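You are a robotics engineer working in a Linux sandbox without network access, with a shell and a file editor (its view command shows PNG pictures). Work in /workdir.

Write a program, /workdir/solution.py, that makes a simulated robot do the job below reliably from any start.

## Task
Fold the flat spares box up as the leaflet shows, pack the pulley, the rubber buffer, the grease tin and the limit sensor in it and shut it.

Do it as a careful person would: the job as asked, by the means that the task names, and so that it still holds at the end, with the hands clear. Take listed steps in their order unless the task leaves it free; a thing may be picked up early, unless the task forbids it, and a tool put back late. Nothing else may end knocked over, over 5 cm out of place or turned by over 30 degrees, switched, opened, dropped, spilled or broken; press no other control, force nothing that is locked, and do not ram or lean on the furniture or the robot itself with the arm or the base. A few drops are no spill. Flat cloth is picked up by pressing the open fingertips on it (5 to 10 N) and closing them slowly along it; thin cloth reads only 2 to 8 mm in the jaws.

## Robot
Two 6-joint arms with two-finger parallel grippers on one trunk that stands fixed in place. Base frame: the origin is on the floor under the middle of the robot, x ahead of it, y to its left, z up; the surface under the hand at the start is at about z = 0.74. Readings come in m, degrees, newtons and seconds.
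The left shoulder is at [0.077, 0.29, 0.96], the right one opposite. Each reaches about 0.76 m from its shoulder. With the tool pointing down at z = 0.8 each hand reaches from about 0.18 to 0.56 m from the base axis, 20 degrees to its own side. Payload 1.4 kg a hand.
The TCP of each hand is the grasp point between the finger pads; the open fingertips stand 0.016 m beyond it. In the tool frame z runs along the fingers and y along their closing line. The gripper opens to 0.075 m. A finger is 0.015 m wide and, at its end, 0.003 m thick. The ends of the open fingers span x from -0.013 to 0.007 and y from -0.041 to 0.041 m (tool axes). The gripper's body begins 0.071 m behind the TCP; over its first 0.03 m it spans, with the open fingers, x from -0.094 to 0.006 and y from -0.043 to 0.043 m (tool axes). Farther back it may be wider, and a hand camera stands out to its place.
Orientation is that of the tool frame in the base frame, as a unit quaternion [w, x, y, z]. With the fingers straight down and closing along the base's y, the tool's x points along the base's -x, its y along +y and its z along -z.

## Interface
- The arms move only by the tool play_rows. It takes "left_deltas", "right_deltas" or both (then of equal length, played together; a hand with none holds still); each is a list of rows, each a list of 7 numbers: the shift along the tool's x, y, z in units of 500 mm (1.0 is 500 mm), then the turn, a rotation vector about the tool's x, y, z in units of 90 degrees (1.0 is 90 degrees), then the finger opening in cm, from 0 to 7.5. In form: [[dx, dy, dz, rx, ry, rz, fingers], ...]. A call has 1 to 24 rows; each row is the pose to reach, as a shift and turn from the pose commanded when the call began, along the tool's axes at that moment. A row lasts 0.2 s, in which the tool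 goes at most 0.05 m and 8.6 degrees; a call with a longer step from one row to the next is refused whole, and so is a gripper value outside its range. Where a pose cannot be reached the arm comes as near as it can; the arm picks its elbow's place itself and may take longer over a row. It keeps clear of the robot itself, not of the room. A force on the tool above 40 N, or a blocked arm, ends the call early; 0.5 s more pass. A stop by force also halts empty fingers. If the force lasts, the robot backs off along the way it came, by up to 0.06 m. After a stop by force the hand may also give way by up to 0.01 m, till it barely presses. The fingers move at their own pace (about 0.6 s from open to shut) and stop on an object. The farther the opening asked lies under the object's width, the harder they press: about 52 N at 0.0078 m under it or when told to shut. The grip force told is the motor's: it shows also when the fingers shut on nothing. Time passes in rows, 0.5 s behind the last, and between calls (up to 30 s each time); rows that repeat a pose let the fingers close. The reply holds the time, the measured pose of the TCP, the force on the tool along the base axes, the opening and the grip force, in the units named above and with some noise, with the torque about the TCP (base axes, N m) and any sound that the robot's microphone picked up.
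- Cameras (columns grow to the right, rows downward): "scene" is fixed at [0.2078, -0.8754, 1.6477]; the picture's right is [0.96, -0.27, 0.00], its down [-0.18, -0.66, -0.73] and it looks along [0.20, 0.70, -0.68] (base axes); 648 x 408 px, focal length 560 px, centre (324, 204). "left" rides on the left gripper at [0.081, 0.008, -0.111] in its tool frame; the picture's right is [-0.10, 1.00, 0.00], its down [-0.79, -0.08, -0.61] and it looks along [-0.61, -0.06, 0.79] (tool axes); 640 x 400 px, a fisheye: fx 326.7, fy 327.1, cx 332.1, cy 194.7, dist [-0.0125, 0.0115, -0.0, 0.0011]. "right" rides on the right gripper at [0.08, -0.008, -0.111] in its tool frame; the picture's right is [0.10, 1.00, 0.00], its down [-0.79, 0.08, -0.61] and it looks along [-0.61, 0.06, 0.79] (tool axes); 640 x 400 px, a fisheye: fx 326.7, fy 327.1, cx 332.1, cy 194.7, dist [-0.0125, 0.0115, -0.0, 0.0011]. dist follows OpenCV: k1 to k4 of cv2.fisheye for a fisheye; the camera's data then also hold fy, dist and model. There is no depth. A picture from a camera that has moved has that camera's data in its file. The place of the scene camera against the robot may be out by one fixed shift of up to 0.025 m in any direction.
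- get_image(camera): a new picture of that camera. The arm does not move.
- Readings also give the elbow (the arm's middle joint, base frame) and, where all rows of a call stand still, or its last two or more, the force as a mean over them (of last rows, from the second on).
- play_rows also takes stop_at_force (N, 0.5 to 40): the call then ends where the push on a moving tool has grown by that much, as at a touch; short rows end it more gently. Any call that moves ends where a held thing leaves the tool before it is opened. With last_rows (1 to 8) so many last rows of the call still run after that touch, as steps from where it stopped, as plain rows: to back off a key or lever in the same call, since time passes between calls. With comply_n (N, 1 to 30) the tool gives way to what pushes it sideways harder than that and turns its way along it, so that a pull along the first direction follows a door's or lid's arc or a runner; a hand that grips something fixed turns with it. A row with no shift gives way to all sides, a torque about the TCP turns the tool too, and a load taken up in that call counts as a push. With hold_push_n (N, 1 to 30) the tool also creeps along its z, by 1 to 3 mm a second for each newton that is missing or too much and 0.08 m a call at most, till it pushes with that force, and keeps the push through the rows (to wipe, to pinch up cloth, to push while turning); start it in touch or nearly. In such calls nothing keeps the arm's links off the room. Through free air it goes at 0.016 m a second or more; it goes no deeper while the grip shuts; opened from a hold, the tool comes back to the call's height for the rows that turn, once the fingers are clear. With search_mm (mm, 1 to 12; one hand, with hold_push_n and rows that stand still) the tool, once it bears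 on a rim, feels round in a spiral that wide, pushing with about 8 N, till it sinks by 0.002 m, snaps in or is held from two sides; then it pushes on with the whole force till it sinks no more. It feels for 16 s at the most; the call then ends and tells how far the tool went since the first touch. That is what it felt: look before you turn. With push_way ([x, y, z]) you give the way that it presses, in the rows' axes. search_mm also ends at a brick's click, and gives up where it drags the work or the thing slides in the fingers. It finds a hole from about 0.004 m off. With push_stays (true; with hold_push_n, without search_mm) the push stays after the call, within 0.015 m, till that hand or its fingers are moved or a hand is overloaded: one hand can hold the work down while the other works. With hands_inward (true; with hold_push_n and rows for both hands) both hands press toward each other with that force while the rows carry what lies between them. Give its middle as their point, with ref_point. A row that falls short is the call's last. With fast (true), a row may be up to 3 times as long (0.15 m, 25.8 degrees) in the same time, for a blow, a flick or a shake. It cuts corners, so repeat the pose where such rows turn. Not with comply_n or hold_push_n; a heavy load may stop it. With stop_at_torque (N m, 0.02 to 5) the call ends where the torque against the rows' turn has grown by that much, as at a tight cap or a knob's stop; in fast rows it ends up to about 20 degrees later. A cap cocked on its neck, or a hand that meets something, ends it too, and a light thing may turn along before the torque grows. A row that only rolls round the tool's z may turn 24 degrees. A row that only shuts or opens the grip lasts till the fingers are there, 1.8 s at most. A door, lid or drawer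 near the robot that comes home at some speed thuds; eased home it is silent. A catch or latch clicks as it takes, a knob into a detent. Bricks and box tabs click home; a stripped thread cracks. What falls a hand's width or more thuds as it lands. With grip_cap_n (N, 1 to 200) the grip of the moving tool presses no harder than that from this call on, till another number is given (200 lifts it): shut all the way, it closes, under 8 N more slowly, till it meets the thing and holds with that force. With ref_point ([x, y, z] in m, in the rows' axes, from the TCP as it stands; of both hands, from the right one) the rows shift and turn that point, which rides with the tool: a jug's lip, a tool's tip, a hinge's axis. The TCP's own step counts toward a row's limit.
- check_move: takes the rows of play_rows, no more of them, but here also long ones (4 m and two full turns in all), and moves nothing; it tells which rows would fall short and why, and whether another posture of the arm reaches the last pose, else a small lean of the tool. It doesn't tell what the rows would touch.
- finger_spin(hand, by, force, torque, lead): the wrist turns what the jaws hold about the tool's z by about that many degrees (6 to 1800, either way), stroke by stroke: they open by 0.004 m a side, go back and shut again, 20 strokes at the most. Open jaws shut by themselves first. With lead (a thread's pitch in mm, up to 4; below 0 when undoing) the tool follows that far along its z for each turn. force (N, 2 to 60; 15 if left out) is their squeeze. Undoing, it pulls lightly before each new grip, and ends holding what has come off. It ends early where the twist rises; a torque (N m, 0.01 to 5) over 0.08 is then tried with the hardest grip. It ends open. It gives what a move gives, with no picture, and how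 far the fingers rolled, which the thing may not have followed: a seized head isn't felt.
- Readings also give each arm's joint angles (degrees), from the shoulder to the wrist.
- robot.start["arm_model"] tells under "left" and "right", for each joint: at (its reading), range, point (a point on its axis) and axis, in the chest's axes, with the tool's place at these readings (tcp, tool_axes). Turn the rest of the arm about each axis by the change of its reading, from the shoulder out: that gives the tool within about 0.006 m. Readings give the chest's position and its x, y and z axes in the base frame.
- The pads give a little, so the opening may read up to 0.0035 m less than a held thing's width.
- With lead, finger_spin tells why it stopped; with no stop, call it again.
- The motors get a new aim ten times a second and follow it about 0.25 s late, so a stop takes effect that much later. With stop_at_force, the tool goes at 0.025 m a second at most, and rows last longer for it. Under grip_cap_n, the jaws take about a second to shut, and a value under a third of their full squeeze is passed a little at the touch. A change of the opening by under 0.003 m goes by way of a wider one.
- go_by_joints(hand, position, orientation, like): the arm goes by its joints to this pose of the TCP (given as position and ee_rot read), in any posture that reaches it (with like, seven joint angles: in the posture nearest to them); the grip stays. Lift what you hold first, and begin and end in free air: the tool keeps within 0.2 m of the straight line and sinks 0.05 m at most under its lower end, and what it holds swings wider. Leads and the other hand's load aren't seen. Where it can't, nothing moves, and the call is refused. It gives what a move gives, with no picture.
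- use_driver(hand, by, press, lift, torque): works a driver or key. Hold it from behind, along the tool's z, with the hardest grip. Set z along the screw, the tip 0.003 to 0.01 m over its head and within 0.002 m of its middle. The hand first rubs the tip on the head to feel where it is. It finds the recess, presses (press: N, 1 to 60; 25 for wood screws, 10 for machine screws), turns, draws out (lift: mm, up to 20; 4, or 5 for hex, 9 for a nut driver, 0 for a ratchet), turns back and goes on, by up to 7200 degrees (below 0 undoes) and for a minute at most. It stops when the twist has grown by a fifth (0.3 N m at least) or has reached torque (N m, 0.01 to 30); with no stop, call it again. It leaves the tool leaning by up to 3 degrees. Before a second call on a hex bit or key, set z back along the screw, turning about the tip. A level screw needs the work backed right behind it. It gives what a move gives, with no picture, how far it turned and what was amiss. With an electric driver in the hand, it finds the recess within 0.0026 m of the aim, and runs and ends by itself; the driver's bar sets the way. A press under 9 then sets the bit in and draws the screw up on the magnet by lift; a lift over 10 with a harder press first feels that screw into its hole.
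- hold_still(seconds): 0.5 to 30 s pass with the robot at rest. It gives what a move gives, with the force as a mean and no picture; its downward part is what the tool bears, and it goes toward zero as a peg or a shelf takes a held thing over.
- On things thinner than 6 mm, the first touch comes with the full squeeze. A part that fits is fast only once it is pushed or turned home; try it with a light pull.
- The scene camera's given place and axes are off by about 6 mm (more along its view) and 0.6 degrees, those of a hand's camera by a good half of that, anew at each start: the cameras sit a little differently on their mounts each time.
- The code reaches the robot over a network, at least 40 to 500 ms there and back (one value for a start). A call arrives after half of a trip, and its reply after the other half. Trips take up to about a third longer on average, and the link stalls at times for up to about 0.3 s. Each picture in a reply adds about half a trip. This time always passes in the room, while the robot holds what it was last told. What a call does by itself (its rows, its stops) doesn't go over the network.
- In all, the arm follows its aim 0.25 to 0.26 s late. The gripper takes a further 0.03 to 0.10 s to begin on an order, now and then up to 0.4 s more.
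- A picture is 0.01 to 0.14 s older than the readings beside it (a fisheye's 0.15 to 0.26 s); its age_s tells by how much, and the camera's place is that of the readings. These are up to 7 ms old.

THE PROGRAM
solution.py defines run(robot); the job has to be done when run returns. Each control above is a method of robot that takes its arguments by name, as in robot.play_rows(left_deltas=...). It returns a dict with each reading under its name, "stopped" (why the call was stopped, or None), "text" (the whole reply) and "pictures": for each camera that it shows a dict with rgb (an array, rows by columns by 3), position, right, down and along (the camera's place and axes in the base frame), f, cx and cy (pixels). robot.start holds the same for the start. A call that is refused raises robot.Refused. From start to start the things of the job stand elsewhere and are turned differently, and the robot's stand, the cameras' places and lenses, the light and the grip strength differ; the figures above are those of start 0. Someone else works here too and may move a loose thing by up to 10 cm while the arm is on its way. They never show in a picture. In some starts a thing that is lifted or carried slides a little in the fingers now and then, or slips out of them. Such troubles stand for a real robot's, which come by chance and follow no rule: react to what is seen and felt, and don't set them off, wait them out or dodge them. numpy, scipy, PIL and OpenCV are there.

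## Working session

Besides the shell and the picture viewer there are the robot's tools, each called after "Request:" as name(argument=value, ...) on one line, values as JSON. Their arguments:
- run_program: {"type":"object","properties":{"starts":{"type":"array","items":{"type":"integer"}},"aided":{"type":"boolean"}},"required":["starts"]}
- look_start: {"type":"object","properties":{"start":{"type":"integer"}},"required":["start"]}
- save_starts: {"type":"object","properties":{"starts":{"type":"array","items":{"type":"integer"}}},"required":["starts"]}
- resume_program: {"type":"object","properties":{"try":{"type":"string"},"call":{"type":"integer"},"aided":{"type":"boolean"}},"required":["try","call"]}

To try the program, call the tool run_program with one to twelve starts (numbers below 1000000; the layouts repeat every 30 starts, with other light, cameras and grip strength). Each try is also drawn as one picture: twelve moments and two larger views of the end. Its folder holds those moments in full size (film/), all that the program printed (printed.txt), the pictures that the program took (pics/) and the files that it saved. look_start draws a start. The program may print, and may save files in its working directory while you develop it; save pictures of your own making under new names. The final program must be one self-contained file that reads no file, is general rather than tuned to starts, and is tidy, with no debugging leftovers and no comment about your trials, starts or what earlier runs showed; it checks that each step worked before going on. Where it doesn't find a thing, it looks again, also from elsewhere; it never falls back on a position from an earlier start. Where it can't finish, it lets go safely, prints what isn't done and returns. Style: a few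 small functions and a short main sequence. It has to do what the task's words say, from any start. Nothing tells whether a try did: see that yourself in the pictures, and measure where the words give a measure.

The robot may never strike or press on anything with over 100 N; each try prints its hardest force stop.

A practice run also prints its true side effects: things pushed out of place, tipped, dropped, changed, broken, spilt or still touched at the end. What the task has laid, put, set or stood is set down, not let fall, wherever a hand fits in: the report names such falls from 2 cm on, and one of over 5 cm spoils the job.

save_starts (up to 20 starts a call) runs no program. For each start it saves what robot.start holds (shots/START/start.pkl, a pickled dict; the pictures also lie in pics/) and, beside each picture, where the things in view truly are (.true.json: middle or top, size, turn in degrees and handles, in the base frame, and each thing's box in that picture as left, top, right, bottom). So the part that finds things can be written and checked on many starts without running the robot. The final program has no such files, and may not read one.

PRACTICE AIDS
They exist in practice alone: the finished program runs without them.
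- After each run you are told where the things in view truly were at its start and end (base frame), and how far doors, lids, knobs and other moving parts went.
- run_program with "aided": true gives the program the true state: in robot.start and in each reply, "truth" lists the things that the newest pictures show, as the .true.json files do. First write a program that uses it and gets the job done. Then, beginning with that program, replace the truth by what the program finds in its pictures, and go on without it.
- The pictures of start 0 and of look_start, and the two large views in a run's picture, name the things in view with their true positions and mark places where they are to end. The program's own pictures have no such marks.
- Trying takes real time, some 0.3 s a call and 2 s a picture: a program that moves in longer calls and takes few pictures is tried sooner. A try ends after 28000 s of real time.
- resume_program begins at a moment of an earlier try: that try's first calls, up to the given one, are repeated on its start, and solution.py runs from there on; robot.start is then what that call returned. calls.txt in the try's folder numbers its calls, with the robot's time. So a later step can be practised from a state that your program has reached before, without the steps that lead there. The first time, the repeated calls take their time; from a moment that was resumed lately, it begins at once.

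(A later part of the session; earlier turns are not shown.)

```bash
cd /workdir; sed -n 420,860p solution.py
```

```text
        self.fast = set()       # the panels that can no longer move

    def doubt_box(self, place, angles):
        """Drops what is known of the box but its present estimate."""
        angles = [.05 if name in self.fast else angle for name, angle in zip(STATE[3:], angles)]
        self.spread[self.BOX] = self.spread[:, self.BOX] = 0
        self.spread[self.BOX, self.BOX] = np.diag(np.r_[place, place, 400 * place, angles] ** 2)

    def doubt_posture(self, view):
        """The local part of an arm's errors fades as its joints turn."""
        name = view.arm.name
        local, kept = np.arange(60)[self.ARMS[name]][LOCAL], np.exp(-.1 - norm(view.q - self.postures[name]))
        self.postures[name] = view.q
        self.state[local] *= kept
        self.spread[local] *= kept
        self.spread[:, local] *= kept
        self.spread[local, local] += (1 - kept ** 2) * ARM_DOUBT[LOCAL] ** 2

    def update(self, predict, normals, offsets, prior, noise):
        """One robust Gauss-Newton step toward the edges found. Gives the state's covariance after it."""
        found = np.isfinite(offsets)
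        now, doubts = predict(), np.sqrt(np.diag(self.spread))
        slopes = np.zeros((found.sum(), len(self.state)))
        for i, step in enumerate(doubts * .01):
            self.state[i] += step
            slopes[:, i] = ((predict() - now) * normals).sum(1)[found] / step
            self.state[i] -= step
        offsets = misfit = offsets[found]
        misfit, offsets = misfit * .3, offsets + slopes @ (self.state - prior)
        for _ in range(4):
            weighted = slopes.T / (noise ** 2 + (2 * misfit) ** 2)
            spread = np.linalg.solve(np.eye(len(prior)) + self.spread @ weighted @ slopes, self.spread)
            self.state[:] = prior + spread @ weighted @ offsets
            misfit = offsets - slopes @ (self.state - prior)
        return (spread + spread.T) / 2

    def seat_camera(self, view):
        """Finds how the camera sits on the hand from the outline of the open fingers."""
        half, points, tangents, outward = view.width / 2, [], [], []
        for side in (1, -1):
            outer = [(.006, side * (half + y), z) for y, z in FINGER_OUTER]
            inner = [(x, side * half, z) for x, z in FINGER_INNER]
            points += outer + inner
            tangents += [*np.gradient(outer, axis=0), *np.gradient(inner, axis=0)]
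            outward += [(0, side * .001, 0)] * len(outer) + [(-.001, 0, 0)] * len(inner)

        def predict(aside=0):
            return view.project(np.add(points, aside), CAMERAS[view.arm.name] @ twist(view.arm.errors[SEAT]))

        normals = across(predict(np.array(tangents) * .1) - predict())
        normals *= np.sign(((predict(outward) - predict()) * normals).sum(1))[:, None]
        dark, prior = -np.log(view.rgb.max(2) + 8), self.state.copy()
        sides = np.sign(dark - cv2.blur(dark, (11, 11)))
        for reach in (14, 8, 4, 2):
            offsets = find_edges(dark / 4, sides, predict(), normals, reach)
            spread = self.update(predict, normals, offsets, prior, max(1, reach / 3))
        self.spread = spread

    def follow(self, view, reaches=(20, 10, 5, 3)):
        """Fits the model to the edges between card and table. Gives the share of its contour that then agrees."""
        prior, spread = self.state.copy(), self.spread
        for reach in reaches:
            points, owners, uv, normals = view.contour(self.box)
            if len(uv) < 10:
                return 0
            offsets = find_edges(view.hue, view.card, uv, normals, reach)
            spread = self.update(lambda: view.project(self.box.place(points, owners)), normals, offsets, prior,
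                                 max(1.2, reach / 3))
        self.spread = spread
        return self.agreement(view)

    def agreement(self, view):
        _, _, uv, normals = view.contour(self.box)
        if not len(uv):
            return 0
        inside, outside = (pixels(view.card, uv + normals * step) for step in (-2.5, 2.5))
        right, wrong = ((inside > .5) & (outside < -.5)).sum(), ((inside < -.5) | (outside > .5)).sum()
        return right / (right + wrong + 2)

    def scan(self, views, name, values, pull=0.):
        """Sets one figure of the box to the value at which it best covers the card; `pull` favours the present one."""
        present, scores = self.box[name], []
        for value in values:
            self.box[name] = value
            points = self.box.place(FACES)
            scores.append(sum(view.overlap(points) for view in views) - pull * abs(value - present))
        self.box[name] = values[np.argmax(scores)]
        return max(scores)

    def search(self, views, scale=1.):
        """Shifts and turns the box to where it best covers the card."""
        for step in scale * np.array([.04, .015, .015, .005]):
            for name, unit in (('y', 1), ('x', 1), ('heading', 300)):
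                score = self.scan(views, name, self.box[name] + step * unit * np.arange(-3, 4))
        return score

    def calibrate(self, views):
        """Finds the flat blank and fits the arms' errors to all views of it. Tells whether they agree."""
        tries, before = [], (self.state.copy(), self.spread.copy())
        for heading in range(-180, 180, 60):
            self.box.state[:3] = .35 - .06 * sin(heading), .06 * cos(heading), heading
            tries.append((self.search(views[:4]), *self.box.state[:3]))
        for _, *place in sorted(tries, reverse=True):       # end for end, the blank covers much the same
            self.box.state[:3] = place
            self.doubt_box(.03, np.full(len(STATE) - 3, .3))
            for view in sorted(views, key=lambda view: -view.overlap(self.box.place(FACES))):
                self.doubt_posture(view)
                self.follow(view, (40, 20, 10, 5, 3))
            if self.confirmed(views, .85, before):
                return True
        return False

    def recover(self, views):
        """Finds the box again after it may have been moved or bent. Tells whether the views then agree."""
        tries, before = [], (self.state.copy(), self.spread.copy())
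        guesses = [{'heading': self.box['heading'] + turn} for turn in (0, -30, 30)]
        if self.box['flap'] > 20:
            guesses += [{'back wall': back, 'lid': lid, 'flap': 50} for back, lid in ((10, 0), (20, 40), (50, 50), (89, 91))]
        for guess in guesses:
            self.state[:] = before[0]
            self.box.update(guess)
            tries.append((self.search(views), *self.box.state))
        self.box.state[:] = max(tries)[1:]
        for _ in range(2):
            for name in [name for name in STATE[3:] if name not in self.fast]:
                self.scan(views, name, np.arange(0, 121 if name == 'inner wall' else 96, 5.), 6)
            self.search(views, .2)
        self.doubt_box(.01, [8 if self.box[name] > 3 else 3 for name in STATE[3:]])
        for view in views:
            self.doubt_posture(view)
            self.follow(view, (12, 6, 3))
        return self.confirmed(views, .75, before)

    def confirmed(self, views, share, before):
        """Whether the views agree with the fit; if not, it is undone."""
        if np.median([self.agreement(view) for view in views]) > share:
            return True
        self.state[:], self.spread = before[0], before[1].copy()
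        return False

    def track(self, view, moved):
        """Follows the box into a new view, searching more widely as long as it doesn't agree."""
        if len(view.contour(self.box)[0]) < 20:
            return True
        self.doubt_posture(view)
        self.doubt_box(.004, [10 if name in moved else 3 if self.box[name] > 5 else .7 for name in STATE[3:]])
        state, spread = self.state.copy(), self.spread
        for scale in (0, .3, 1):
            if scale:
                self.search([view], scale)
            self.follow(view, (16, 8))
            for name in moved:
                self.scan([view], name, self.box[name] + np.arange(-90, 40, 3)[::-1].clip(-self.box[name]), 12)
            self.state[:60], self.spread = state[:60], spread
            if self.follow(view, (8, 4, 3)) > .75:
                return True
            self.state[:], self.spread = state, spread
        return False


# ---------------------------------------------------------------- the parts and the table

# Length and width of its coloured part, the heights at which that may begin and at which it ends, and its colour
# test on the logarithms of red and blue against green and on the brightness against the table's.
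Part = namedtuple('Part', 'length width feet top test')
PARTS = {
    'grease tin': Part(.041, .04, [.012], .018, lambda red, blue, light: (blue < -.5) & (red < .5)),
    'limit sensor': Part(.045, .023, [0], .017, lambda red, blue, light: (red > .5) & (blue > -.25)),
    'rubber buffer': Part(.035, .033, [0], .014, lambda red, blue, light: (light < .55) & (abs(red) < .25)),
    'pulley': Part(.038, .035, [0, .015], .018, lambda red, blue, light: (light > .55) & (abs(red) < .12) & (blue > -.07)),
}
Sighting = namedtuple('Sighting', 'score place heading')

CELL = .002
GRID = np.stack(np.meshgrid(np.arange(.06, .8, CELL), np.arange(-.56, .56, CELL), [TABLE], indexing='ij'), -1)[:, :, 0]


def distances(place):
    return norm(GRID[..., :2] - place[:2], axis=2)


def disc(size):
    return cv2.getStructuringElement(cv2.MORPH_ELLIPSE, (size, size))


def blobs(mask):
    """The patches of a mask, without its pinholes and thin lines, and parted where they only touch."""
    mask = cv2.morphologyEx(np.uint8(mask), cv2.MORPH_CLOSE, np.ones((3, 3), np.uint8))
    cv2.fillPoly(mask, cv2.findContours(mask, cv2.RETR_EXTERNAL, cv2.CHAIN_APPROX_SIMPLE)[0], 1)
    count, labels = cv2.connectedComponents(cv2.erode(mask, disc(9)))
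    return (cv2.dilate(np.uint8(labels == label), disc(9)) > 0 for label in range(1, count))


def footprint(cells, smear):
    """Width, length and heading of the thing that covers these cells when its height smears it along a vector."""
    cells, way = cells - cells.mean(0), smear / (norm(smear) + 1e-9)
    cells = cells - np.outer(cells @ way, way) * min(.9, .9 * norm(smear) / (4 * (cells @ way).std()))
    spans, directions = np.linalg.eigh(np.cov(cells.T))
    return *(4 * np.sqrt(spans)), bearing(directions[:, 1])


def sightings(view, name):
    return [seen for foot in PARTS[name].feet for seen in patches(view, name, foot)]


def patches(view, name, foot):
    """The patches in a view that look like this part, scored by size, surroundings and nearness."""
    part, found, eye = PARTS[name], [], view.camera()[:3, 3]
    uv = view.project(GRID + (foot + part.top) / 2 * UP)
    red, green, blue = cv2.split(pixels(view.rgb, uv) + 4)
    ground = np.float32(abs(pixels(view.card, uv)) > .5)
    light = green * cv2.blur(ground, (61, 61)) / (cv2.blur(green * ground, (61, 61)) + 1e-3)
    for blob in blobs(part.test(np.log(red / green), np.log(blue / green), light) & (green > 4.5)):
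        place = GRID[blob].mean(0)
        smear = (place - eye)[:2] / (eye[2] - TABLE) * (part.top - foot)
        width, length, heading = footprint(GRID[blob][:, :2], smear)
        misfit = max(abs(np.log([width / part.width, length / part.length])))
        if misfit > .25 or norm(place - eye) > .52:
            continue
        around = ground[abs(distances(place) - (part.length + norm(smear)) / 2 - .0095) < .0035].mean()
        hub = cv2.blur(light, (5, 5))[distances(place[:2] + smear / 2) < .009].min()
        is_roller = name == 'pulley' and hub <= .61 * np.percentile(light[blob], 75)     # guide rollers have a dark hub
        if around > .5 and not is_roller:
            found.append(Sighting(around - 2 * misfit - norm(place - eye), place, heading))
    return found


def free_table(views, box, parts):
    """The cells of the table that hold nothing but its yellow tape, the blank and the parts."""
    green, tape = np.zeros((2, *GRID.shape[:2]), np.uint8)
    for view in views:
        uv = view.project(GRID)
        colours = pixels(view.rgb, uv)
        green |= pixels(view.card, uv) < -.5
        tape |= (colours[..., 2] < .6 * colours[..., 1] - 5) & (colours[..., 0] < 1.4 * colours[..., 1])
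    green = cv2.morphologyEx(green, cv2.MORPH_OPEN, disc(9))
    tape = cv2.dilate(cv2.morphologyEx(tape, cv2.MORPH_OPEN, np.ones((21, 1), np.uint8)), disc(11))
    table = cv2.fillConvexPoly(np.zeros_like(green), cv2.convexHull(cv2.findNonZero(green)), 1)
    ours = covered(box, box.pose, .012) | np.any([distances(part.place) < .045 for part in parts.values()], 0)
    return table & cv2.morphologyEx(green | tape | ours, cv2.MORPH_CLOSE, disc(3))


def covered(box, place, margin):
    """The cells within a margin of the box if it lay at this place."""
    points = apply(place @ inv(box.pose), box.place(POINTS))
    cells = np.int32((points - GRID[0, 0])[:, 1::-1] / CELL + .5)
    outside = cv2.fillConvexPoly(np.ones(GRID.shape[:2], np.uint8), cv2.convexHull(cells), 0)
    return cv2.distanceTransform(outside, cv2.DIST_L2, 5) * CELL <= margin


def room_in(free, near, far, right, left):
    """The cells that have this much free table on their four sides."""
    near, far, right, left = (int(length / CELL) for length in (near, far, right, left))
    return cv2.erode(np.uint8(free), np.ones((near + far + 1, right + left + 1), np.uint8), anchor=(right, near),
                     borderValue=0) > 0


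def nearest_room(free, wish, *margins):
    """The place nearest to the one wished for that has these margins of free table."""
    room = room_in(free, *margins)
    if not room.any():
        raise Mishap('there is no room on the table')
    return GRID[room][distances(wish)[room].argmin()]


# ---------------------------------------------------------------- moving and looking

class Worker:
    """Both arms with their cameras, and what is known of the box, the parts and the table."""

    def __init__(self, robot):
        self.robot, self.tracker = robot, Tracker()
        self.left, self.right = self.arms = [Arm(name, robot.start, self.tracker.state[errors])
                                             for name, errors in Tracker.ARMS.items()]
        self.box, self.parts, self.packed, self.sounds = self.tracker.box, {}, {}, ''
        self.free = self.station = None      # the free table, and where the box was last put

    def note(self, reply):
        for arm in self.arms:
            arm.read(reply)
        self.sounds += reply['text']
        return reply

    def stopped(self):
        """After a stop both arms are told to stay where they are."""
        for arm in self.arms:
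            arm.commanded, arm.way, arm.in_step = arm.reading, Way(arm.tip(), arm.way.grip), False
        return Mishap('a move was stopped')

    def move(self, plans, speed=.2, settle=1, **options):
        """Takes the arms through their way points together."""
        paths = {arm: arm.rows(ways, speed) for arm, ways in plans.items()}
        rows = [{arm: path[min(k, len(path) - 1)] for arm, path in paths.items()}
                for k in range(max(map(len, paths.values())) + settle)]
        upsets = 0
        while rows:
            batch = [row for row in rows[:24] if len(row) == len(rows[0])]
            deltas = {arm.name + '_deltas': [arm.delta(*row[arm]) for row in batch] for arm in batch[0]}
            reply = self.note(self.robot.play_rows(**deltas, **options))
            cut = re.search(r'(?:stopped in|out of reach[^:]*:) row (\d+)', reply['text'])
            played, upsets = int(cut[1]) if cut else len(batch), upsets + bool(cut or reply['stopped'])
            rows, last = rows[played:], batch[played - 1]
            for arm in last:
                arm.commanded = last[arm][0]
                arm.in_step &= arm.name + ' hand out of reach' not in reply['text']
            if upsets > 8 or reply['stopped'] and 'left the tool' not in reply['text']:
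                raise self.stopped()
            if reply['stopped']:        # card that springs off a finger stops both arms too: take up their aims again
                aims = {arm: last.get(arm, (arm.commanded, arm.way.grip)) for arm in self.arms}
                count = max(2, *(steps(arm.reading, T, .048, 8.4) for arm, (T, _) in aims.items()))
                rows = [{arm: (between(arm.reading, T, (k + 1) / count), grip) for arm, (T, grip) in aims.items()}
                        for k in range(count)] + rows
                for arm in self.arms:
                    arm.commanded, arm.in_step = arm.reading, False

    def hover(self, arm, ways, **options):
        """A move that ends in free air. Rows are relative, so after a stop or a shortfall the pose is given in full."""
        self.move({arm: ways}, **options)
        if not arm.in_step or norm(arm.lag()) > .007 and arm.reaches(ways[-1].tip):
            T, q = arm.command(ways[-1].tip, np.zeros(3), arm.q)
            x, y, z, w = Rotation.from_matrix(T[:3, :3]).as_quat()
            try:
                reply = self.robot.go_by_joints(hand=arm.name, position=T[:3, 3].tolist(), orientation=[w, x, y, z],
                                                like=np.insert(np.degrees(q), 2, 0).tolist())
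            except self.robot.Refused:
                return
            if self.note(reply)['stopped']:
                raise self.stopped()
            arm.commanded, arm.way, arm.in_step = T, ways[-1], True

    def go(self, arm, way, height=.075, **options):
        """To a way point in free air; a long way leads over everything lower than `height`."""
        ways = []
        if norm((arm.way.tip - way.tip)[:2, 3]) > .04:
            ways = [raised(end, TABLE + height - end.tip[2, 3]) for end in (arm.way, way) if end.tip[2, 3] < TABLE + height]
        self.hover(arm, ways + [way], **options)

    def park(self, arm):
        self.go(arm, Way(shift(.32, arm.side * .24, TABLE + .2) @ DOWN, arm.way.grip))

    def braced(self, arm, ways, **options):
        """One hand works while the other, which holds the box down, pushes back."""
        holder = self.left if arm is self.right else self.right
        held = holder.way
        return self.move({arm: ways, holder: [Way(held.tip, held.grip, held.force * UP - .7 * way.force * (1 - UP), way.rows)
                                              for way in ways]}, **options)

    def view(self, arm):
        return View(arm, self.robot.get_image(camera=arm.name)['pictures'][arm.name])

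    def look(self, arm, expected=()):
        """Brings the model up to date with a new picture; `expected` gives the angles that were just changed."""
        self.box.update(expected)
        if not self.tracker.track(self.view(arm), expected) or not self.box.lies_at(self.station, .03):
            raise Mishap('the box is not where it should be')


def raised(way, height):
    return Way(shift(z=height) @ way.tip, way.grip)


def backed(way, length):
    """The way point drawn back along the fingers."""
    return Way(way.tip @ shift(z=-length), way.grip)


def insist(what, done, act, tries=3):
    """Acts until a check holds."""
    for _ in range(tries):
        if done():
            return
        act()
    if not done():
        raise Mishap(what)


# Where the left hand looks from, mirrored for the right: x, y, height, heading, lean.
VIEWPOINTS = [(.24, .16, .22, 0, -3), (.36, .15, .22, 0, 5), (.47, .18, .19, 0, 24), (.38, .16, .14, -65, 5)]


def leaning(place, heading, lean):
    """The hand's pose with the fingers leaning toward a heading."""
    return pose(place) @ rz(heading) @ ry(-lean) @ DOWN


def look_around(bot, viewpoints):
    views = []
    for x, y, height, heading, lean in viewpoints:
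        bot.move({arm: [raised(arm.way, max(0, TABLE + .13 - arm.way.tip[2, 3])),
                        Way(leaning((x, arm.side * y, TABLE + height), arm.side * heading, lean), .075)] for arm in bot.arms})
        views += [bot.view(arm) for arm in bot.arms]
    return views


def loose_parts(bot):
    return [name for name in PARTS if name not in bot.packed]


def note_parts(bot, views, names):
    """Notes where these parts are. Gives those that the views don't show."""
    found = {name: [seen for view in views for seen in sightings(view, name)] for name in names}
    bot.parts.update({name: max(seen, key=lambda s: s.score) for name, seen in found.items() if seen})
    return [name for name in names if not found[name]]


def find_parts(bot, names):
    """Looks from more and more places till all these parts are seen."""
    for viewpoint in VIEWPOINTS[1:3] + [(.42, .13, .15, 0, 6), (.44, .3, .15, 0, 10), (.53, .14, .15, 0, 28), (.54, .28, .15, 0, 30)]:
        if names:
            names = note_parts(bot, look_around(bot, [viewpoint]), names)
    if names:
        raise Mishap('not found: ' + ', '.join(names))


def survey(bot):
    """Calibrates the arms on the flat blank, and finds the parts and the free table."""
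    views = look_around(bot, VIEWPOINTS)
    for view in views[2:6]:
        bot.tracker.seat_camera(view)
    if not bot.tracker.calibrate(views):
        views = look_around(bot, [(x + .03, y + .08, *rest) for x, y, *rest in VIEWPOINTS])
        if not bot.tracker.calibrate(views):
            raise Mishap('the flat box was not found')
    find_parts(bot, note_parts(bot, views, PARTS))
    bot.free, bot.station = free_table(views, bot.box, bot.parts), bot.box.pose


# ---------------------------------------------------------------- carrying the parts

SLOTS = np.array([(x, y, CARD) for x in (.027, -.025) for y in (-.026, .026)])


def grasp_tip(place, heading, lean):
    """The fingertips round a part that stands at this place."""
    return leaning(place + .009 * UP, heading, lean) @ shift(z=.006 / cos(lean) - .004 * sin(lean))


def choose_grasp(bot, name, onward=()):
    """The arm, heading, lean and finger opening with which a part, and the places `onward`, are reached most upright."""
    _, place, lying = bot.parts[name]
    for lean in range(5, 55, 5):
```

```bash
cd /workdir; sed -n 860,1230p solution.py
```

```text
    for lean in range(5, 55, 5):
        for arm in sorted(bot.arms, key=lambda arm: norm(place - arm.points[0])):
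            heading, width = arm.bearing(place), PARTS[name].width
            if name == 'limit sensor':
                quarters = round((heading - lying) / 90)
                heading, width = lying + 90 * quarters, .044 if quarters % 2 else .024
            tips = [grasp_tip(place, heading, lean - 5)] + [grasp_tip(other, arm.bearing(other), lean - 5) for other in onward]
            if all(arm.reaches(shift(z=height) @ tip) for tip in tips for height in (0, .06)):
                return arm, heading, lean, width + .02
    raise Mishap(f'the {name} is out of reach')


def pick_up(bot, name, onward):
    """Looks at a part from close by and grips it. Gives the arm and its lean, or None."""
    arm, heading, lean, opening = choose_grasp(bot, name, onward)
    place = bot.parts[name].place
    bot.park(bot.left if arm is bot.right else bot.right)
    bot.go(arm, raised(Way(grasp_tip(place, heading, lean) @ shift(z=-.03), .075), .025))
    seen = sightings(bot.view(arm), name)
    if not seen:
        find_parts(bot, [name])
        return None
    bot.parts[name] = max(seen, key=lambda s: s.score - 3 * norm(s.place - place))
    if norm(bot.parts[name].place - place) > .015:
        return None
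    if name == 'limit sensor':
        heading += (bot.parts[name].heading - heading + 45) % 90 - 45
    grasp = Way(grasp_tip(bot.parts[name].place, heading, lean), opening)
    bot.move({arm: [raised(grasp, .028), grasp]}, speed=.1)
    bot.move({arm: [Way(grasp.tip)]}, settle=3, grip_cap_n=20)
    if arm.width > .012:
        return arm, lean
    bot.hover(arm, [grasp, raised(grasp, .06)], grip_cap_n=200)


def free_slot(bot):
    return max(SLOTS, key=lambda slot: min([.045] + [norm(slot - taken) for taken in bot.packed.values()]))


def carry(bot, name, spot=None):
    """One go at taking a part to a spot on the table or, without one, into the box."""
    grasp = pick_up(bot, name, [] if spot is None else [spot])
    if not grasp:
        return
    arm, lean = grasp
    source, width, height = arm.way, arm.width, .06 if spot is None else .028

    def place():
        return apply(bot.box.pose, free_slot(bot)) if spot is None else spot

    def goal():
        stance = (bot.box['heading'], max(min(lean, 10), lean - 18)) if spot is None else (arm.bearing(spot), lean)
        return Way(grasp_tip(place() + .001 * UP, *stance))

    try:
        bot.move({arm: [raised(source, height), raised(goal(), height)]})
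        if spot is None:
            bot.look(arm)
    except Mishap:
        bot.move({arm: [raised(source, height), source]}, speed=.1)
        raise
    if arm.width > .012:
        bot.move({arm: [raised(goal(), height - .01), goal()]}, speed=.1, settle=2)
    held, free = arm.width > .012, Way(arm.way.tip, width + .01, rows=3)
    bot.hover(arm, [free, Way(raised(goal(), height + .005).tip, free.grip)], grip_cap_n=200)
    bot.parts[name] = bot.parts[name]._replace(place=place())
    if not held:
        find_parts(bot, [name])


def clear_way(bot, goal):
    """Moves the parts that lie where the box is to be slid and worked on."""
    path = [between(bot.box.pose, goal, share) for share in np.linspace(0, 1, 6)[1:]]
    needed = np.any([covered(bot.box, place, .02) for place in path], 0) | covered(bot.box, goal, .042)

    def aside(name):
        return not needed[distances(bot.parts[name].place) < CELL].any()

    def move_aside(name):
        room = room_in(bot.free, .026, 0, .02, .02) & ~needed
        for other in PARTS.keys() - {name}:
            room &= distances(bot.parts[other].place) > .05
        carry(bot, name, nearest_room(room, bot.parts[name].place, .008, .03, .02, .02))

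    for name in loose_parts(bot):
        insist(f'the {name} could not be moved out of the way', lambda: aside(name), lambda: move_aside(name), 5)



# ---------------------------------------------------------------- holding and sliding the box

def drag_blank(bot, goal):
    """Slides the flat blank with the fingertips of both hands, which go farther than the card since the arms give."""
    spots, start = {bot.left: (0, .11 if bot.box['front wall'] < 10 else .01, CARD), bot.right: (0, -.15, CARD)}, bot.box.pose

    def way(arm, share, press=0, rows=1):
        pull = apply(goal, spots[arm]) - apply(start, spots[arm])
        beyond = pull * [.25 if pull[0] > 0 else .1, .06, 0] + .016 * pull / max(norm(pull), .012)
        return Way(pose(apply(between(start, goal, share), spots[arm]) + share * beyond) @ DOWN, 0, -press * UP, rows)

    count = max(3, *(steps(way(arm, 0).tip, way(arm, 1).tip, .017, 8) for arm in spots))
    bot.move({arm: [raised(arm.way, .02), raised(way(arm, 0), .04)] for arm in spots})
    bot.move({arm: [raised(way(arm, 0), -.001), way(arm, 0, 8, 2)] for arm in spots}, speed=.06, settle=0)
    bot.move({arm: [way(arm, (k + 1) / count, 8) for k in range(count)] for arm in spots}, hold_push_n=5)
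    bot.move({arm: [way(arm, 1, -2, 8), raised(way(arm, 1), .09)] for arm in spots})
    bot.box.state[:3], bot.station = (*goal[:2, 3], bearing(goal[:, 0])), goal
    for arm in spots:
        arm.in_step = False
        bot.hover(arm, [arm.way])
        bot.look(arm)


def place_blank(bot, farthest=.372):
    """Brings the blank square before the robot, with table all round it for the fingers unless that puts it too far."""
    x, y, z = nearest_room(bot.free & (GRID[..., 0] > .18), np.array([.352, .03]), .14, .12, .3, .195)
    goal = shift(min(x, farthest), y, z)
    clear_way(bot, goal)
    within = .016 if bot.box['near side'] < 40 else .025
    insist('the blank could not be slid into place', lambda: bot.box.lies_at(goal, within), lambda: drag_blank(bot, goal))
    bot.station = bot.box.pose


def inspect(bot, arm, y, expected=()):
    """Looks down on the box from above this place along it."""
    bot.go(arm, Way(bot.box.pose @ shift(.03, y, .12) @ DOWN, .075))
    bot.look(arm, expected)


def hold_down(bot, arm, place, lean, force):
    def way():
        return Way(bot.box.pose @ shift(*place) @ rx(lean) @ DOWN, 0, -force * UP, 3)

    bot.go(arm, backed(way(), .07))
    bot.look(arm)
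    bot.move({arm: [backed(way(), .02), raised(way(), -.001), raised(way(), -.001), way()]}, speed=.08)


def let_up(bot, arm):
    bot.move({arm: [Way(arm.way.tip, rows=2), backed(arm.way, .07)]}, settle=0)


def wall_grip(place, height, opening):
    return Way(place @ shift(0, .073, height) @ DOWN, opening)


def slide_box(bot, goal):
    """Takes the box by its front wall and slides it; the left hand keeps hold."""
    arm = bot.left
    clear_way(bot, goal)
    bot.park(bot.right)
    bot.go(arm, wall_grip(bot.box.pose, .08, .04))
    bot.look(arm)
    bot.move({arm: [wall_grip(bot.box.pose, .06, .04), wall_grip(bot.box.pose, .025, .04)]})
    bot.move({arm: [wall_grip(bot.box.pose, .025, 0)]}, settle=3, grip_cap_n=12)
    bot.move({arm: [wall_grip(goal, .025, 0)]}, speed=.1, settle=2)
    bot.box.state[:3], bot.station = (*goal[:2, 3], bearing(goal[:, 0])), goal


def release_wall(bot):
    free = Way(bot.left.way.tip, .04, rows=3)
    bot.hover(bot.left, [free, raised(free, .06)], grip_cap_n=200)
    bot.look(bot.left)


# ---------------------------------------------------------------- folding

# How a hand works on a panel: its place along the crease, its turn and roll, how far the edge is pried up, the
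# crease's moment, how far the panel is bent, and the angles between which it has to come to rest.
Fold = namedtuple('Fold', 'along turn roll pried moment top least most')
FOLDS = {
    'inner wall': Fold(0, 0, 0, 42, 0, 0, 0, 0),
    'far side': Fold(-.044, 0, -17, 37, .2, 150, 62, 80),
    'near side': Fold(.044, 180, 17, 37, .2, 150, 62, 80),
    'far wing': Fold(.033, 180, 24, 39, .26, 168, 84, 96),
    'near wing': Fold(-.033, 0, -24, 39, .26, 168, 84, 96),
    'flap': Fold(0, 180, 0, 39, .125, 116, 45, 65),
}


def fold_frame(box, name):
    return box.pose @ CREASES[name] @ shift(x=FOLDS[name].along)


def outer_finger(box, name, y, z, lead, opening):
    """The hand's pose with its outer fingertip at (y, z) from a crease, and lower than the inner one by `lead`."""
    fold = FOLDS[name]
    corner = fold_frame(box, name) @ shift(0, y, z + .005 * abs(sin(fold.roll)))
    return corner @ rx(-lead) @ shift(y=-opening / 2) @ ry(fold.roll) @ rz(fold.turn) @ DOWN


def over_panel(box, name):
    """From where the lifted edge of a panel shows against the table."""
    return Way(outer_finger(box, name, PANELS[name].length + .008, .05, 0, .06) @ shift(x=.035), .06)


def pry(bot, arm, name):
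    """Sets one fingertip against a flat panel's edge, slides the other over the card up to its crease, pinches and
    tips the edge up."""
    box, fold, length = bot.box, FOLDS[name], PANELS[name].length
    frame, opening = fold_frame(box, name), min(.075, length + .028)

    def way(gap, height, inward=0, down=0, rows=1):
        return Way(outer_finger(box, name, length + gap, height - CARD / 2, 5.5, opening), opening,
                   frame[:3, :3] @ (0, -inward, -down), rows)

    bot.hover(arm, [way(.009, .015)], grip_cap_n=11)
    height = .001
    for _ in range(4):
        bot.braced(arm, [way(.009, height + .003), way(.008, height), way(-.001, height, rows=2), way(0, height, 3, 0, 2)], speed=.06)
        gap = -arm.lag() @ frame[:3, 1]
        if abs(gap) < .004:
            break
        height += .0008 * np.sign(gap)      # the finger stuck on the table, or went over the edge
        bot.braced(arm, [way(gap, height + .004)], settle=0)
    bot.braced(arm, [way(0, 0, 3, 2), way(0, 0, 3, 17, 2)], speed=.06)
    for down in (17, 13, 9):
        bot.move({arm: [way(0, 0, 2, down)._replace(grip=length + .001)]}, settle=3)
        if arm.width < length + .007:
            break
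    width = arm.width
    pivot = frame @ shift(0, length - width - .001, CARD / 2)
    start = outer_finger(box, name, length, -CARD / 2, np.degrees(CARD / width), width)
    top = bearing((length * cos(fold.pried) + width - length, length * sin(fold.pried)))
    ways = [Way(pivot @ rx(angle) @ inv(pivot) @ start, 0, -17 * UP) for angle in np.linspace(4, top, 6)]
    bot.braced(arm, ways[:1], settle=0)
    bot.braced(arm, ways, grip_cap_n=22)
    free = Way(arm.way.tip, min(.075, arm.width + .014), rows=2)
    bot.hover(arm, [free._replace(force=.7 * arm.way.force, rows=1), free, raised(free, .025), over_panel(box, name)],
              grip_cap_n=200)
    bot.look(arm, {name: 8})


def lift_edge(bot, arm, name):
    """Pries until a fingertip fits under the edge."""
    bot.go(arm, over_panel(bot.box, name))
    bot.look(arm, {name: bot.box[name]})
    insist(f'the edge of the {name} could not be lifted', lambda: bot.box[name] > 7.5,
           lambda: pry(bot, arm, name), 6)


def sweep(bot, arm, name):
    """Gets a fingertip under the lifted edge and bends the panel far past upright, since card springs back.
    A push away from the robot drives the soft arm down, so the hand then keeps more upright and higher."""
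    box, fold, length, start = bot.box, FOLDS[name], PANELS[name].length, bot.box[name]
    slant, clearance, deepest = (4.5, .0008, .0085) if 'near' in name else (8, -.0005, .0135)
    bite, opening = np.clip(length * sin(start) - clearance, .003, .007), .05

    def at(y, z, lead, force=(0, 0, 0), rows=1):
        return Way(outer_finger(box, name, y, z, lead, opening), opening, fold_frame(box, name)[:3, :3] @ force, rows)

    def way(angle, back=0., up=0., push=1):
        outward, onward = rx(angle)[:3, 1], rx(angle)[:3, 2]
        moment = fold.moment * np.interp(angle, [0, 20, 90], [0, .65, .8]) * np.clip((angle - start) / 15, 0, 1)
        force = onward * moment / length - outward * np.interp(angle, [20, 50, 80], [6, 4, 0])
        return at(length * cos(angle) + CARD / 2 * sin(angle) + back,
                  length * sin(angle) - np.interp(angle, [start, max(60, start + 1)], [bite, deepest]) + up,
                  np.interp(angle, [60, 120], [slant, 3]), force * push)

    bot.hover(arm, [way(start, .007, .025, 0)])
    bot.braced(arm, [way(start, .007, -.001, 0), way(start, 0, -.001, 0), way(start, 0, -.001)._replace(rows=2)], speed=.06)
    bot.braced(arm, [way(angle) for angle in np.linspace(start, 90, 11)[1:]])
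    if fold.top < 120:
        bot.braced(arm, [way(97), way(fold.top - 6)], settle=2)
        bot.braced(arm, [way(90, push=0), way(70, push=0), way(55, .006, .035, 0)])
    else:
        y, z, push = -.6 * length, .48 * length, .83 * fold.moment / length
        ways = [at(-.3 * length, .62 * length, 4, (0, -1.3 * push, -1), 2)]
        for _ in range(3):
            bot.braced(arm, ways + [at(y, z, 3, (0, -push, -3), 2)])
            lag = (inv(fold_frame(box, name)) @ arm.tip())[1, 3] + opening / 2 - y
            ways, push = [], push + np.clip(300 * lag, -3, 3)
            if lag < .004:
                break
        low = y * np.tan(np.radians(fold.top))
        bot.braced(arm, [at(y, z, 3, (0, -push, -3), 2), at(y, low, 3, (0, -.6 * push, -9), 4)], settle=2)
        bot.braced(arm, [at(y, z, 3, rows=3), at(0, .7 * length, 5, rows=2), at(.012, length + .025, 5)])
    bot.look(arm, {name: (fold.least + fold.most) / 2})


def raise_panel(bot, arm, name):
    def act():
        if bot.box[name] < 40:
            lift_edge(bot, arm, name)
        sweep(bot, arm, name)

    insist(f'the {name} is not up', lambda: bot.box[name] > FOLDS[name].least, act, 4)


def fold_sides(bot):
    """The inner wall's edge is pried up first, while there is still room for the hand."""
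    place_blank(bot)
    if bot.box['inner wall'] < 7.5:
        hold_down(bot, bot.right, (0, -.16, CARD), 15, 14)
        lift_edge(bot, bot.left, 'inner wall')
        let_up(bot, bot.right)
    for name, farthest in (('far side', .372), ('near side', .45)):
        if bot.box[name] < FOLDS[name].least:
            place_blank(bot, farthest)
            hold_down(bot, bot.right, (-.008, -.052, CARD), 21, 20)
            raise_panel(bot, bot.left, name)
            let_up(bot, bot.right)


def push_ear(bot, arm, name):
    """Takes an ear round with the closed fingers; its side gives way a little."""
    box, side, start = bot.box, PANELS[name].parent, bot.box[name]
    (far, turn), front = (1, 20) if 'far' in name else (-1, 45), 1 if 'front' in name else -1

    def way(angle, back=0., up=0., push=1):
        ear = box.crease(name, {side: np.interp(angle, [30, 110], [box[side], 88])}) @ rx(angle)
        tip = pose(apply(ear, (far * .002, .036, -.0063 - back)) + up * UP, box.pose[:3, :3]) @ rx(-10 * front) @ rz(turn * front)
        return Way(tip @ DOWN, 0, ear[:3, 2] * push * np.clip((angle - start) / 20, 0, 1))

    bot.go(arm, way(start, .018, .05, 0))
    bot.look(arm)
    bot.move({arm: [way(start, .018, 0, 0)] + [way(angle) for angle in np.linspace(start, 138, 11)]}, speed=.1, settle=2)
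    back, rest = ((120, 105, 90), 70) if norm(arm.lag()) < .02 else ((20, 5), 25)       # or the finger jammed on the ear
    bot.hover(arm, [way(angle, push=0) for angle in back] + [way(back[-1], .004, .06, 0)], speed=.1)
    bot.look(arm, {name: rest, side: box[side] - 3})


def hold_base(bot):
    """The right hand holds the base down while the left one works on the front."""
    bot.go(bot.left, Way(bot.box.pose @ shift(.09, .12, .09) @ rx(-10) @ DOWN))
    hold_down(bot, bot.right, (0, -.03, CARD), 15, 18)


def fold_ears(bot):
    def fold_pair(arm, end):
        for name in (f'far {end} ear', f'near {end} ear'):
            insist(f'the {name} is not in', lambda: bot.box[name] > 52, lambda: push_ear(bot, arm, name))

    place_blank(bot)
    bot.park(bot.right)
    hold_down(bot, bot.left, (0, .055, CARD), -18, 14)
    fold_pair(bot.right, 'back')
    let_up(bot, bot.left)
    hold_base(bot)
    fold_pair(bot.left, 'front')


LOCKED = {'far side': 89, 'near side': 89, 'far front ear': 90, 'near front ear': 90, 'front wall': 89.5, 'inner wall': 180}
SPRUNG = {'far side': 81, 'near side': 81, 'far front ear': 80, 'near front ear': 80, 'inner wall': 100}


def on_inner_wall(wall, roll, reach=.0458):
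    """A point on the inner wall's face and the way that it folds, in the frame of the front wall's crease."""
    top, rest = split_roll(roll)
    inner = rx(wall) @ shift(y=.0471) @ rx(top) @ shift(y=.0069) @ rx(rest)
    return apply(inner, (0, reach, -CARD / 2)), inner[:3, 2]


def raise_front_wall(bot):
    """Curls the front wall up from its free edge."""
    box, arm, opening = bot.box, bot.left, .025

    def way(wall, roll, back=0., up=0., push=1):
        frame, (edge, onward), slope = box.crease('front wall'), on_inner_wall(wall, roll), wall + roll
        bite = np.clip(on_inner_wall(*start)[0][2], .003, .011)
        force = onward * np.interp(roll - start[1], [0, 25], [0, 2.4]) - rx(slope)[:3, 1] * np.interp(slope, [40, 100, 130], [4, 2, 0])
        tip = pose(edge - bite * rx(max(slope, 70))[:3, 1] + (0, back, up)) @ rx(-np.interp(slope, [60, 150], [20, 8]))
        return Way(frame @ tip @ shift(y=-opening / 2) @ DOWN, opening, frame[:3, :3] @ force * push)

    start = box['front wall'], box['inner wall']
    bot.go(arm, way(*start, .02, .05, 0))
    bot.look(arm, {'inner wall': box['inner wall']})
    start = box['front wall'], box['inner wall']
    bot.braced(arm, [way(*start, .012, .02, 0), way(*start, .012, -.001, 0), way(*start, 0, -.001, 0),
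                     way(*start, 0, -.001)._replace(rows=2)], speed=.06)
    curl = [(start[0] + 1, start[1] + 8), (3, 32), (5, 45), (7, 60), (10, 75), (15, 90), (25, 100), (40, 102), (55, 100)]
    bot.braced(arm, [way(*angles) for angles in curl if sum(angles) > sum(start)], speed=.1)
```

```bash
cd /workdir; sed -n 1230,1570p solution.py
```

```text
    bot.braced(arm, [way(*angles) for angles in curl if sum(angles) > sum(start)], speed=.1)
    bot.braced(arm, [way(*angles, push=0) for angles in ((50, 80), (40, 60), (30, 45))] + [way(25, 40, .02, .04, 0)])
    bot.look(arm, {'front wall': 25, 'inner wall': 45})


def pinch_side(bot, name):
    """The right hand sets a side upright and holds it. Gives the way points to let go by."""
    arm, far = bot.right, 1 if 'far' in name else -1

    def way(out, height, opening, rows=1):
        return Way(bot.box.pose @ shift(far * (.0715 + out), -.05, height) @ ry(-2 * far) @ rx(22) @ rz(90) @ DOWN, opening, rows=rows)

    bot.go(arm, way(.006, .075, .045))
    bot.move({arm: [way(.006, .022, .045)]}, speed=.1)
    bot.move({arm: [way(0, .022, 0, 3)]}, settle=2, grip_cap_n=25)
    return [way(.003, .022, .04, 2), way(.003, .075, .04)]


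def on_double_wall(box, height, opening, down=0):
    return Way(box.pose @ shift(.018, .0725, height) @ ry(13) @ DOWN, opening, -down * UP, 3)


def roll_inner_wall(bot):
    """One fingertip on the inner wall stands the front wall up till the other meets that. The two then pinch across
    the corner and roll the inner wall over the ears."""
    box, arm = bot.box, bot.left
    frame, start = box.crease('front wall') @ shift(x=.018), (box['front wall'], box['inner wall'])

    def way(wall, roll, inward=0, down=0, back=0., rows=1):
        roll = max(roll, start[1])
        inner = on_inner_wall(wall, roll, .021)[0] + (0, back + np.interp(wall + roll, [90, 140], [.003, 0]), 0)
        span = apply(rx(wall), (0, .026, -CARD / 2)) - inner if wall > 85 else (0, .029, -.029)
        tip = frame @ pose(inner + np.divide(span, 2)) @ rx(bearing(span[1:])) @ DOWN
        return Way(tip, norm(span), frame[:3, :3] @ (0, -inward, -down), rows)

    bot.go(arm, way(*start, back=.025), height=.12)
    bot.braced(arm, [way(*start)] + [way(*angles, 4) for angles in np.linspace(start, (75, 62), 5)[1:]], speed=.08)
    bot.braced(arm, [way(86, 70, 3, 2, rows=2), way(90, 80, 2, 3, rows=3)], speed=.06)
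    let_up(bot, bot.right)
    bot.move({bot.right: pinch_side(bot, 'far side')}, grip_cap_n=200)
    release = pinch_side(bot, 'near side')
    bot.move({arm: [way(90, roll, 1, 6, rows=2) for roll in (100, 120, 135, 150, 165)] + [on_double_wall(box, .021, .011, 6)]},
             speed=.06)
    bot.move({bot.right: release}, grip_cap_n=200)
    box.update(LOCKED)


def tabs_clicked(bot):
    return bot.sounds.count('click') >= 2


def press_ridge(bot):
    """The right hand bears on the double wall's ridge while the left one squeezes and eases by turns: a squeeze
    brings the tabs over their slots, and they sink once the fingers let the card slide."""
    box, arm = bot.box, bot.right

    def way(y, height, force=0, rows=1):
        return Way(box.pose @ shift(-.045, y, height) @ rx(30) @ rz(-60) @ DOWN, 0, -force * UP, rows)

    def pinch(*openings):
        for opening in openings:
            bot.move({bot.left: [on_double_wall(box, .018, opening)]}, settle=3)

    def bear(y):
        """Gives the place across the ridge to try next."""
        bot.move({arm: [way(y, .066), way(y, .055)]}, speed=.06)
        for force in (20, 24, 26):
            bot.move({arm: [way(y, .052, force, 5)]}, speed=.06)
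            pinch(.015, .0075)
            _, aside, sunk = arm.lag() @ box.pose[:3, :3]
            if sunk > .02:
                bot.move({arm: [Way(shift(z=.06) @ arm.tip(), rows=4)]})
                return y + .003 * np.sign(aside)
            if tabs_clicked(bot):
                break
        bot.move({arm: [way(y, .054, 0, 4), way(y, .064)]})
        return y - .002

    y = .074
    bot.go(arm, backed(way(y, .06), .04), height=.09)
    bot.look(arm)
    pinch(.018, .0075)
    for _ in range(4):
        if not tabs_clicked(bot):
            y = bear(y)
    bot.move({arm: [backed(way(y, .07), .05), raised(backed(way(y, .07), .1), -.03)]})
    bot.park(arm)
    free = Way(bot.left.way.tip, .04, rows=3)
    bot.hover(bot.left, [free, raised(free, .05)])
    inspect(bot, bot.left, .07, {'front wall': 90})


def seat_tabs(bot):
    """Presses on the wall's top so that the tabs click home."""
    top = Way(bot.box.pose @ shift(0, .071, .051) @ rz(-90) @ DOWN)
    bot.go(bot.left, raised(top, .025))
    bot.move({bot.left: [top] + [Way(top.tip, 0, -force * UP, 3) for force in (6, 14, 22)]}, speed=.06)
    bot.hover(bot.left, [top._replace(rows=2), raised(top, .03)])


def fold_front(bot):
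    box = bot.box
    if box['front wall'] < 75:
        if not bot.right.way.force.any():
            place_blank(bot)
            hold_base(bot)
        insist('the front wall is not up', lambda: box['front wall'] + box['inner wall'] > 50, lambda: raise_front_wall(bot))
        bot.sounds = ''
        roll_inner_wall(bot)
        press_ridge(bot)
        if box['front wall'] < 75:
            box.update(SPRUNG)
            raise Mishap('the inner wall sprang back')
    box.update(LOCKED)
    bot.tracker.fast = set(LOCKED)
    seat_tabs(bot)
    if not tabs_clicked(bot):
        seat_tabs(bot)


def fold_lid_flaps(bot):
    """The tuck flap is bent less than the wings: its spring against the front wall is what keeps the lid shut."""
    slide_box(bot, pose(nearest_room(bot.free & (GRID[..., 0] > .2), np.array([bot.box['x'], .11]), .125, .1, .3, .095)))
    release_wall(bot)
    hold_down(bot, bot.left, (0, -.15, CARD), -33, 18)
    for name in ('far wing', 'near wing', 'flap'):
        raise_panel(bot, bot.right, name)
    let_up(bot, bot.left)
    bot.park(bot.right)


def crease_back_ear(bot, name):
    """Now that the sides are fast, bends a back ear right over so that it stays square."""
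    box, arm, start = bot.box, bot.right, bot.box[name]

    def way(angle, back=0., up=0., push=1):
        ear = box.crease(name) @ rx(angle)
        place = apply(ear, (0, .04, -CARD / 2 - np.interp(angle, [90, 170], [.004, .008]) - back)) + up * UP
        return Way(pose(place, box.pose[:3, :3]) @ rx(22) @ ry(-22 if 'far' in name else 0) @ DOWN, 0,
                   ear[:3, 2] * push * np.interp(angle, [start, 150, 170], [0, 1.2, 2.5]))

    bot.go(arm, way(start, .015, .05, 0))
    bot.look(arm)
    bot.move({arm: [way(start, .015, 0, 0)] + [way(angle) for angle in np.linspace(start, 174, 9)]}, speed=.1, settle=2)
    bot.hover(arm, [way(angle, push=0) for angle in (153, 131, 110)] + [way(110, .004, .05, 0)], speed=.1)
    bot.look(arm, {name: 90})


def packing_place(bot):
    return pose(nearest_room(bot.free, np.array([.335, 0]), .08, .08, .28, .1))


def square_back_ears(bot):
    slide_box(bot, packing_place(bot))
    for name in ('far back ear', 'near back ear'):
        insist(f'the {name} is not square', lambda: bot.box[name] > 79, lambda: crease_back_ear(bot, name))
    bot.park(bot.right)
    release_wall(bot)


def centre_box(bot):
    if not bot.box.lies_at(packing_place(bot), .02):
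        slide_box(bot, packing_place(bot))
        release_wall(bot)


def pack(bot):
    """The parts that need the most lean take the far slots."""
    def in_box(name):
        return apply(inv(bot.box.pose), bot.parts[name].place)

    centre_box(bot)
    for name in sorted(loose_parts(bot), key=lambda name: -choose_grasp(bot, name)[2]):
        insist(f'the {name} is not packed', lambda: abs(in_box(name)[:2]).max() < .065,
               lambda: carry(bot, name), 6)
        bot.packed[name] = in_box(name)


# ---------------------------------------------------------------- shutting the lid

def lid_frame(back, lid):
    """The lid in the frame of the back wall's crease."""
    return rx(back) @ shift(y=.0471) @ rx(lid)


def lid_slope(box):
    return 180 - box['back wall'] - box['lid']


def lift_lid(bot):
    """Lifts the lid by its flap and lowers it again, so that it stays a little off the table."""
    box, arm = bot.box, bot.right

    def way(back, lid, opening=0., pull=0, rows=1):
        frame = box.crease('back wall')
        flap = frame @ lid_frame(back, lid) @ shift(y=.143) @ rx(max(box['flap'], 50) - 90)
        return Way(flap @ shift(z=.02) @ rz(180) @ DOWN, opening, (frame @ rx(back))[:3, 1] * pull, rows)

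    bot.go(arm, backed(way(box['back wall'], box['lid'], .05), .06))
    bot.look(arm, {'flap': box['flap']})
    start = box['back wall'], box['lid']
    bot.move({arm: [backed(way(*start, .024), .03), way(*start, .024)]}, speed=.1)
    bot.move({arm: [way(*start)]}, settle=3, grip_cap_n=20)
    bot.move({arm: [way(*angles, pull=1) for angles in np.linspace(start, (48, 10), 6)[1:]] + [way(34, 8), way(20, 4)]},
             speed=.1)
    free = way(16, 3, .05, rows=3)
    bot.hover(arm, [free, backed(free, .05)], grip_cap_n=200)
    bot.look(arm, {'back wall': 12})


def on_lid(box, slope, reach, tilt):
    """The open right hand on the sloping lid, its middle at `reach` from the crease, tilted so that one finger touches."""
    tip = box.pose @ shift(0, -.0765, .0484) @ rx(slope) @ shift(0, reach, CARD / 2 + .0375 * abs(sin(tilt))) @ rx(tilt)
    return Way(tip @ DOWN, .075)


def across_corner(box, slope, push, press, rows=3):
    """One finger of the right hand holds the sloping lid down and the other one backs the wall."""
    wall, lid = np.array([0, -.0778, .04]), apply(shift(0, -.0765, .0484) @ rx(slope), (0, .055, CARD / 2))
    tip = box.pose @ pose((wall + lid) / 2) @ rx(bearing((lid - wall)[1:])) @ DOWN
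    return Way(tip, norm(lid - wall), box.pose[:3, :3] @ (0, push, -press), rows)


def swing_lid(bot):
    """Takes the back wall and the lid over with a finger under the lid's end, then holds the lid near its crease."""
    box, arm = bot.box, bot.right
    frame, start = box.crease('back wall'), (box['back wall'], box['lid'])

    def way(back, lid, away=0., bite=.032, push=.8):
        panel = lid_frame(back, lid)
        finger = apply(panel, (0, .143, -CARD / 2)) + (0, away, 0) - bite * rx(max(back + lid, 50))[:3, 1]
        return Way(frame @ pose(finger) @ rx(-40) @ shift(y=-.0375) @ rz(180) @ DOWN, .075, (frame @ panel)[:3, 2] * push)

    bot.hover(arm, [way(*start, .04, -.03, 0), way(*start, .016, .03, 0)])
    arc = [(start[0] + 8, start[1] + 2), (45, 5), (60, 7), (77, 9), (88, 16), (90, 26), (90, 38), (90, 48)]
    arc = [(back, max(lid, start[1])) for back, lid in arc if back > start[0]]
    bot.move({arm: [way(*angles) for angles in arc]}, speed=.1)
    bot.move({arm: [on_lid(box, 34, .142, 7), on_lid(box, 31, .087, 6), on_lid(box, 31, .08, -9), on_lid(box, 29, .01, -9),
                    across_corner(box, 28, 0, 1)]}, speed=.08)


def tuck_flap(bot):
    """The left hand bends the flap with a level push near its edge and leads it down behind the front wall."""
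    box, left, right = bot.box, bot.left, bot.right

    def finger(y, z, push=0., rows=1):
        return Way(box.pose @ shift(0, y, z) @ rx(-46) @ DOWN, 0, -push * box.pose[:3, 1], rows)

    def corner(slope, push, press, rows=3):
        return across_corner(box, slope - excess, push, press, rows)

    bot.hover(left, [Way(left.way.tip, rows=2), finger(.082, .054), finger(.125, .085)])
    box['back wall'] = 90
    for aim in (19, 24, 29):
        bot.move({right: [across_corner(box, aim, .5, 2)]}, speed=.06)
        bot.look(left, {'lid': 69})
        if lid_slope(box) > 16:     # the flap's edge clears the wall
            break
    excess = max(0, lid_slope(box) - aim - 3)
    _, y, z = apply(inv(box.pose) @ box.crease('flap') @ rx(box['flap']), (0, .031, -CARD / 2))
    bot.hover(left, [finger(y + .016, z + .018), finger(y + .004, z + .004)], speed=.1)
    bot.move({left: [finger(y, z, rows=2), finger(.06, z, 4.4, 8)],
              right: [right.way._replace(rows=2), across_corner(box, aim + 6, 4.4, 2, 8)]}, settle=2)
    bot.move({left: [finger(.062, .05, 4.4, 6)], right: [corner(13, 4.4, 3, 6), corner(8, 4, 6)]})
    bot.move({left: [finger(.075, .056, rows=3), finger(.125, .085)], right: [corner(7, 1, 5), corner(3, 1.5, 6)]}, speed=.08)
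    free = Way(corner(4, 0, 0).tip, .068, rows=3)
    bot.hover(right, [free, raised(free, .07)], speed=.08)
    bot.look(left, {'back wall': 88, 'lid': 90, 'flap': 87})


def press_lid(bot):
    """Presses the lid's front end down till it is level with the rim."""
    top = Way(bot.box.pose @ shift(0, .05, .0497) @ rx(-20) @ DOWN)
    bot.park(bot.right)
    bot.go(bot.left, raised(top, .04))
    bot.move({bot.left: [top, Way(top.tip, 0, -3 * UP, 2)]}, speed=.06)
    bot.hover(bot.left, [raised(top, .04), Way(bot.box.pose @ shift(0, .125, .085) @ rx(-46) @ DOWN)])
    bot.look(bot.left, {'lid': 92})


def shut(bot):
    if lid_slope(bot.box) > 13:
        centre_box(bot)
        bot.park(bot.right)
        hold_down(bot, bot.left, (0, .072, .0497), -46, 9)
        insist('the lid could not be lifted', lambda: lid_slope(bot.box) < 173, lambda: lift_lid(bot))
        swing_lid(bot)
        tuck_flap(bot)
    if lid_slope(bot.box) < 13:
        press_lid(bot)
    if lid_slope(bot.box) > 6:
        raise Mishap('the lid does not stay shut')


# ---------------------------------------------------------------- the job

def let_go(bot):
    """Eases off, opens and takes both hands up and aside."""
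    bot.move({arm: [Way(arm.way.tip, arm.way.grip, rows=3)] for arm in bot.arms})
    free = {arm: Way(shift(z=.004) @ arm.way.tip, np.clip(arm.width + .008, .04, .075), rows=3) for arm in bot.arms}
    bot.move({arm: [way, raised(way, .06)] for arm, way in free.items()}, grip_cap_n=200)
    for arm in bot.arms:
        bot.park(arm)


STEPS = [survey, fold_sides, fold_ears, fold_front, fold_lid_flaps, square_back_ears, pack, shut]


def start_over(bot, aside):
    """Lets go and looks how things stand."""
    let_go(bot)
    if bot.free is not None:
        views = look_around(bot, [(x, y + aside, *rest) for x, y, *rest in VIEWPOINTS[:3]])
        if not bot.tracker.recover(views):
            raise Mishap('the box was lost from sight')
        bot.station = bot.box.pose
        note_parts(bot, views, loose_parts(bot))


def carry_out(bot, step):
    """Each step goes by the state that it finds, so after a mishap it is begun anew. Gives the last mishap, if all tries fail."""
    for attempt in range(6):
        try:
            if attempt:
                start_over(bot, 0 if attempt % 2 else .04)
            return step(bot)
        except (Mishap, bot.robot.Refused, ValueError) as mishap:
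            trouble = mishap
    return trouble


def run(robot):
    bot = Worker(robot)
    for number, step in enumerate(STEPS):
        trouble = carry_out(bot, step)
        if trouble:
            print(f'Stopped: {trouble}. Not done:', ', '.join(left.__name__.replace('_', ' ') for left in STEPS[number:]))
            break
    carry_out(bot, let_go)
```

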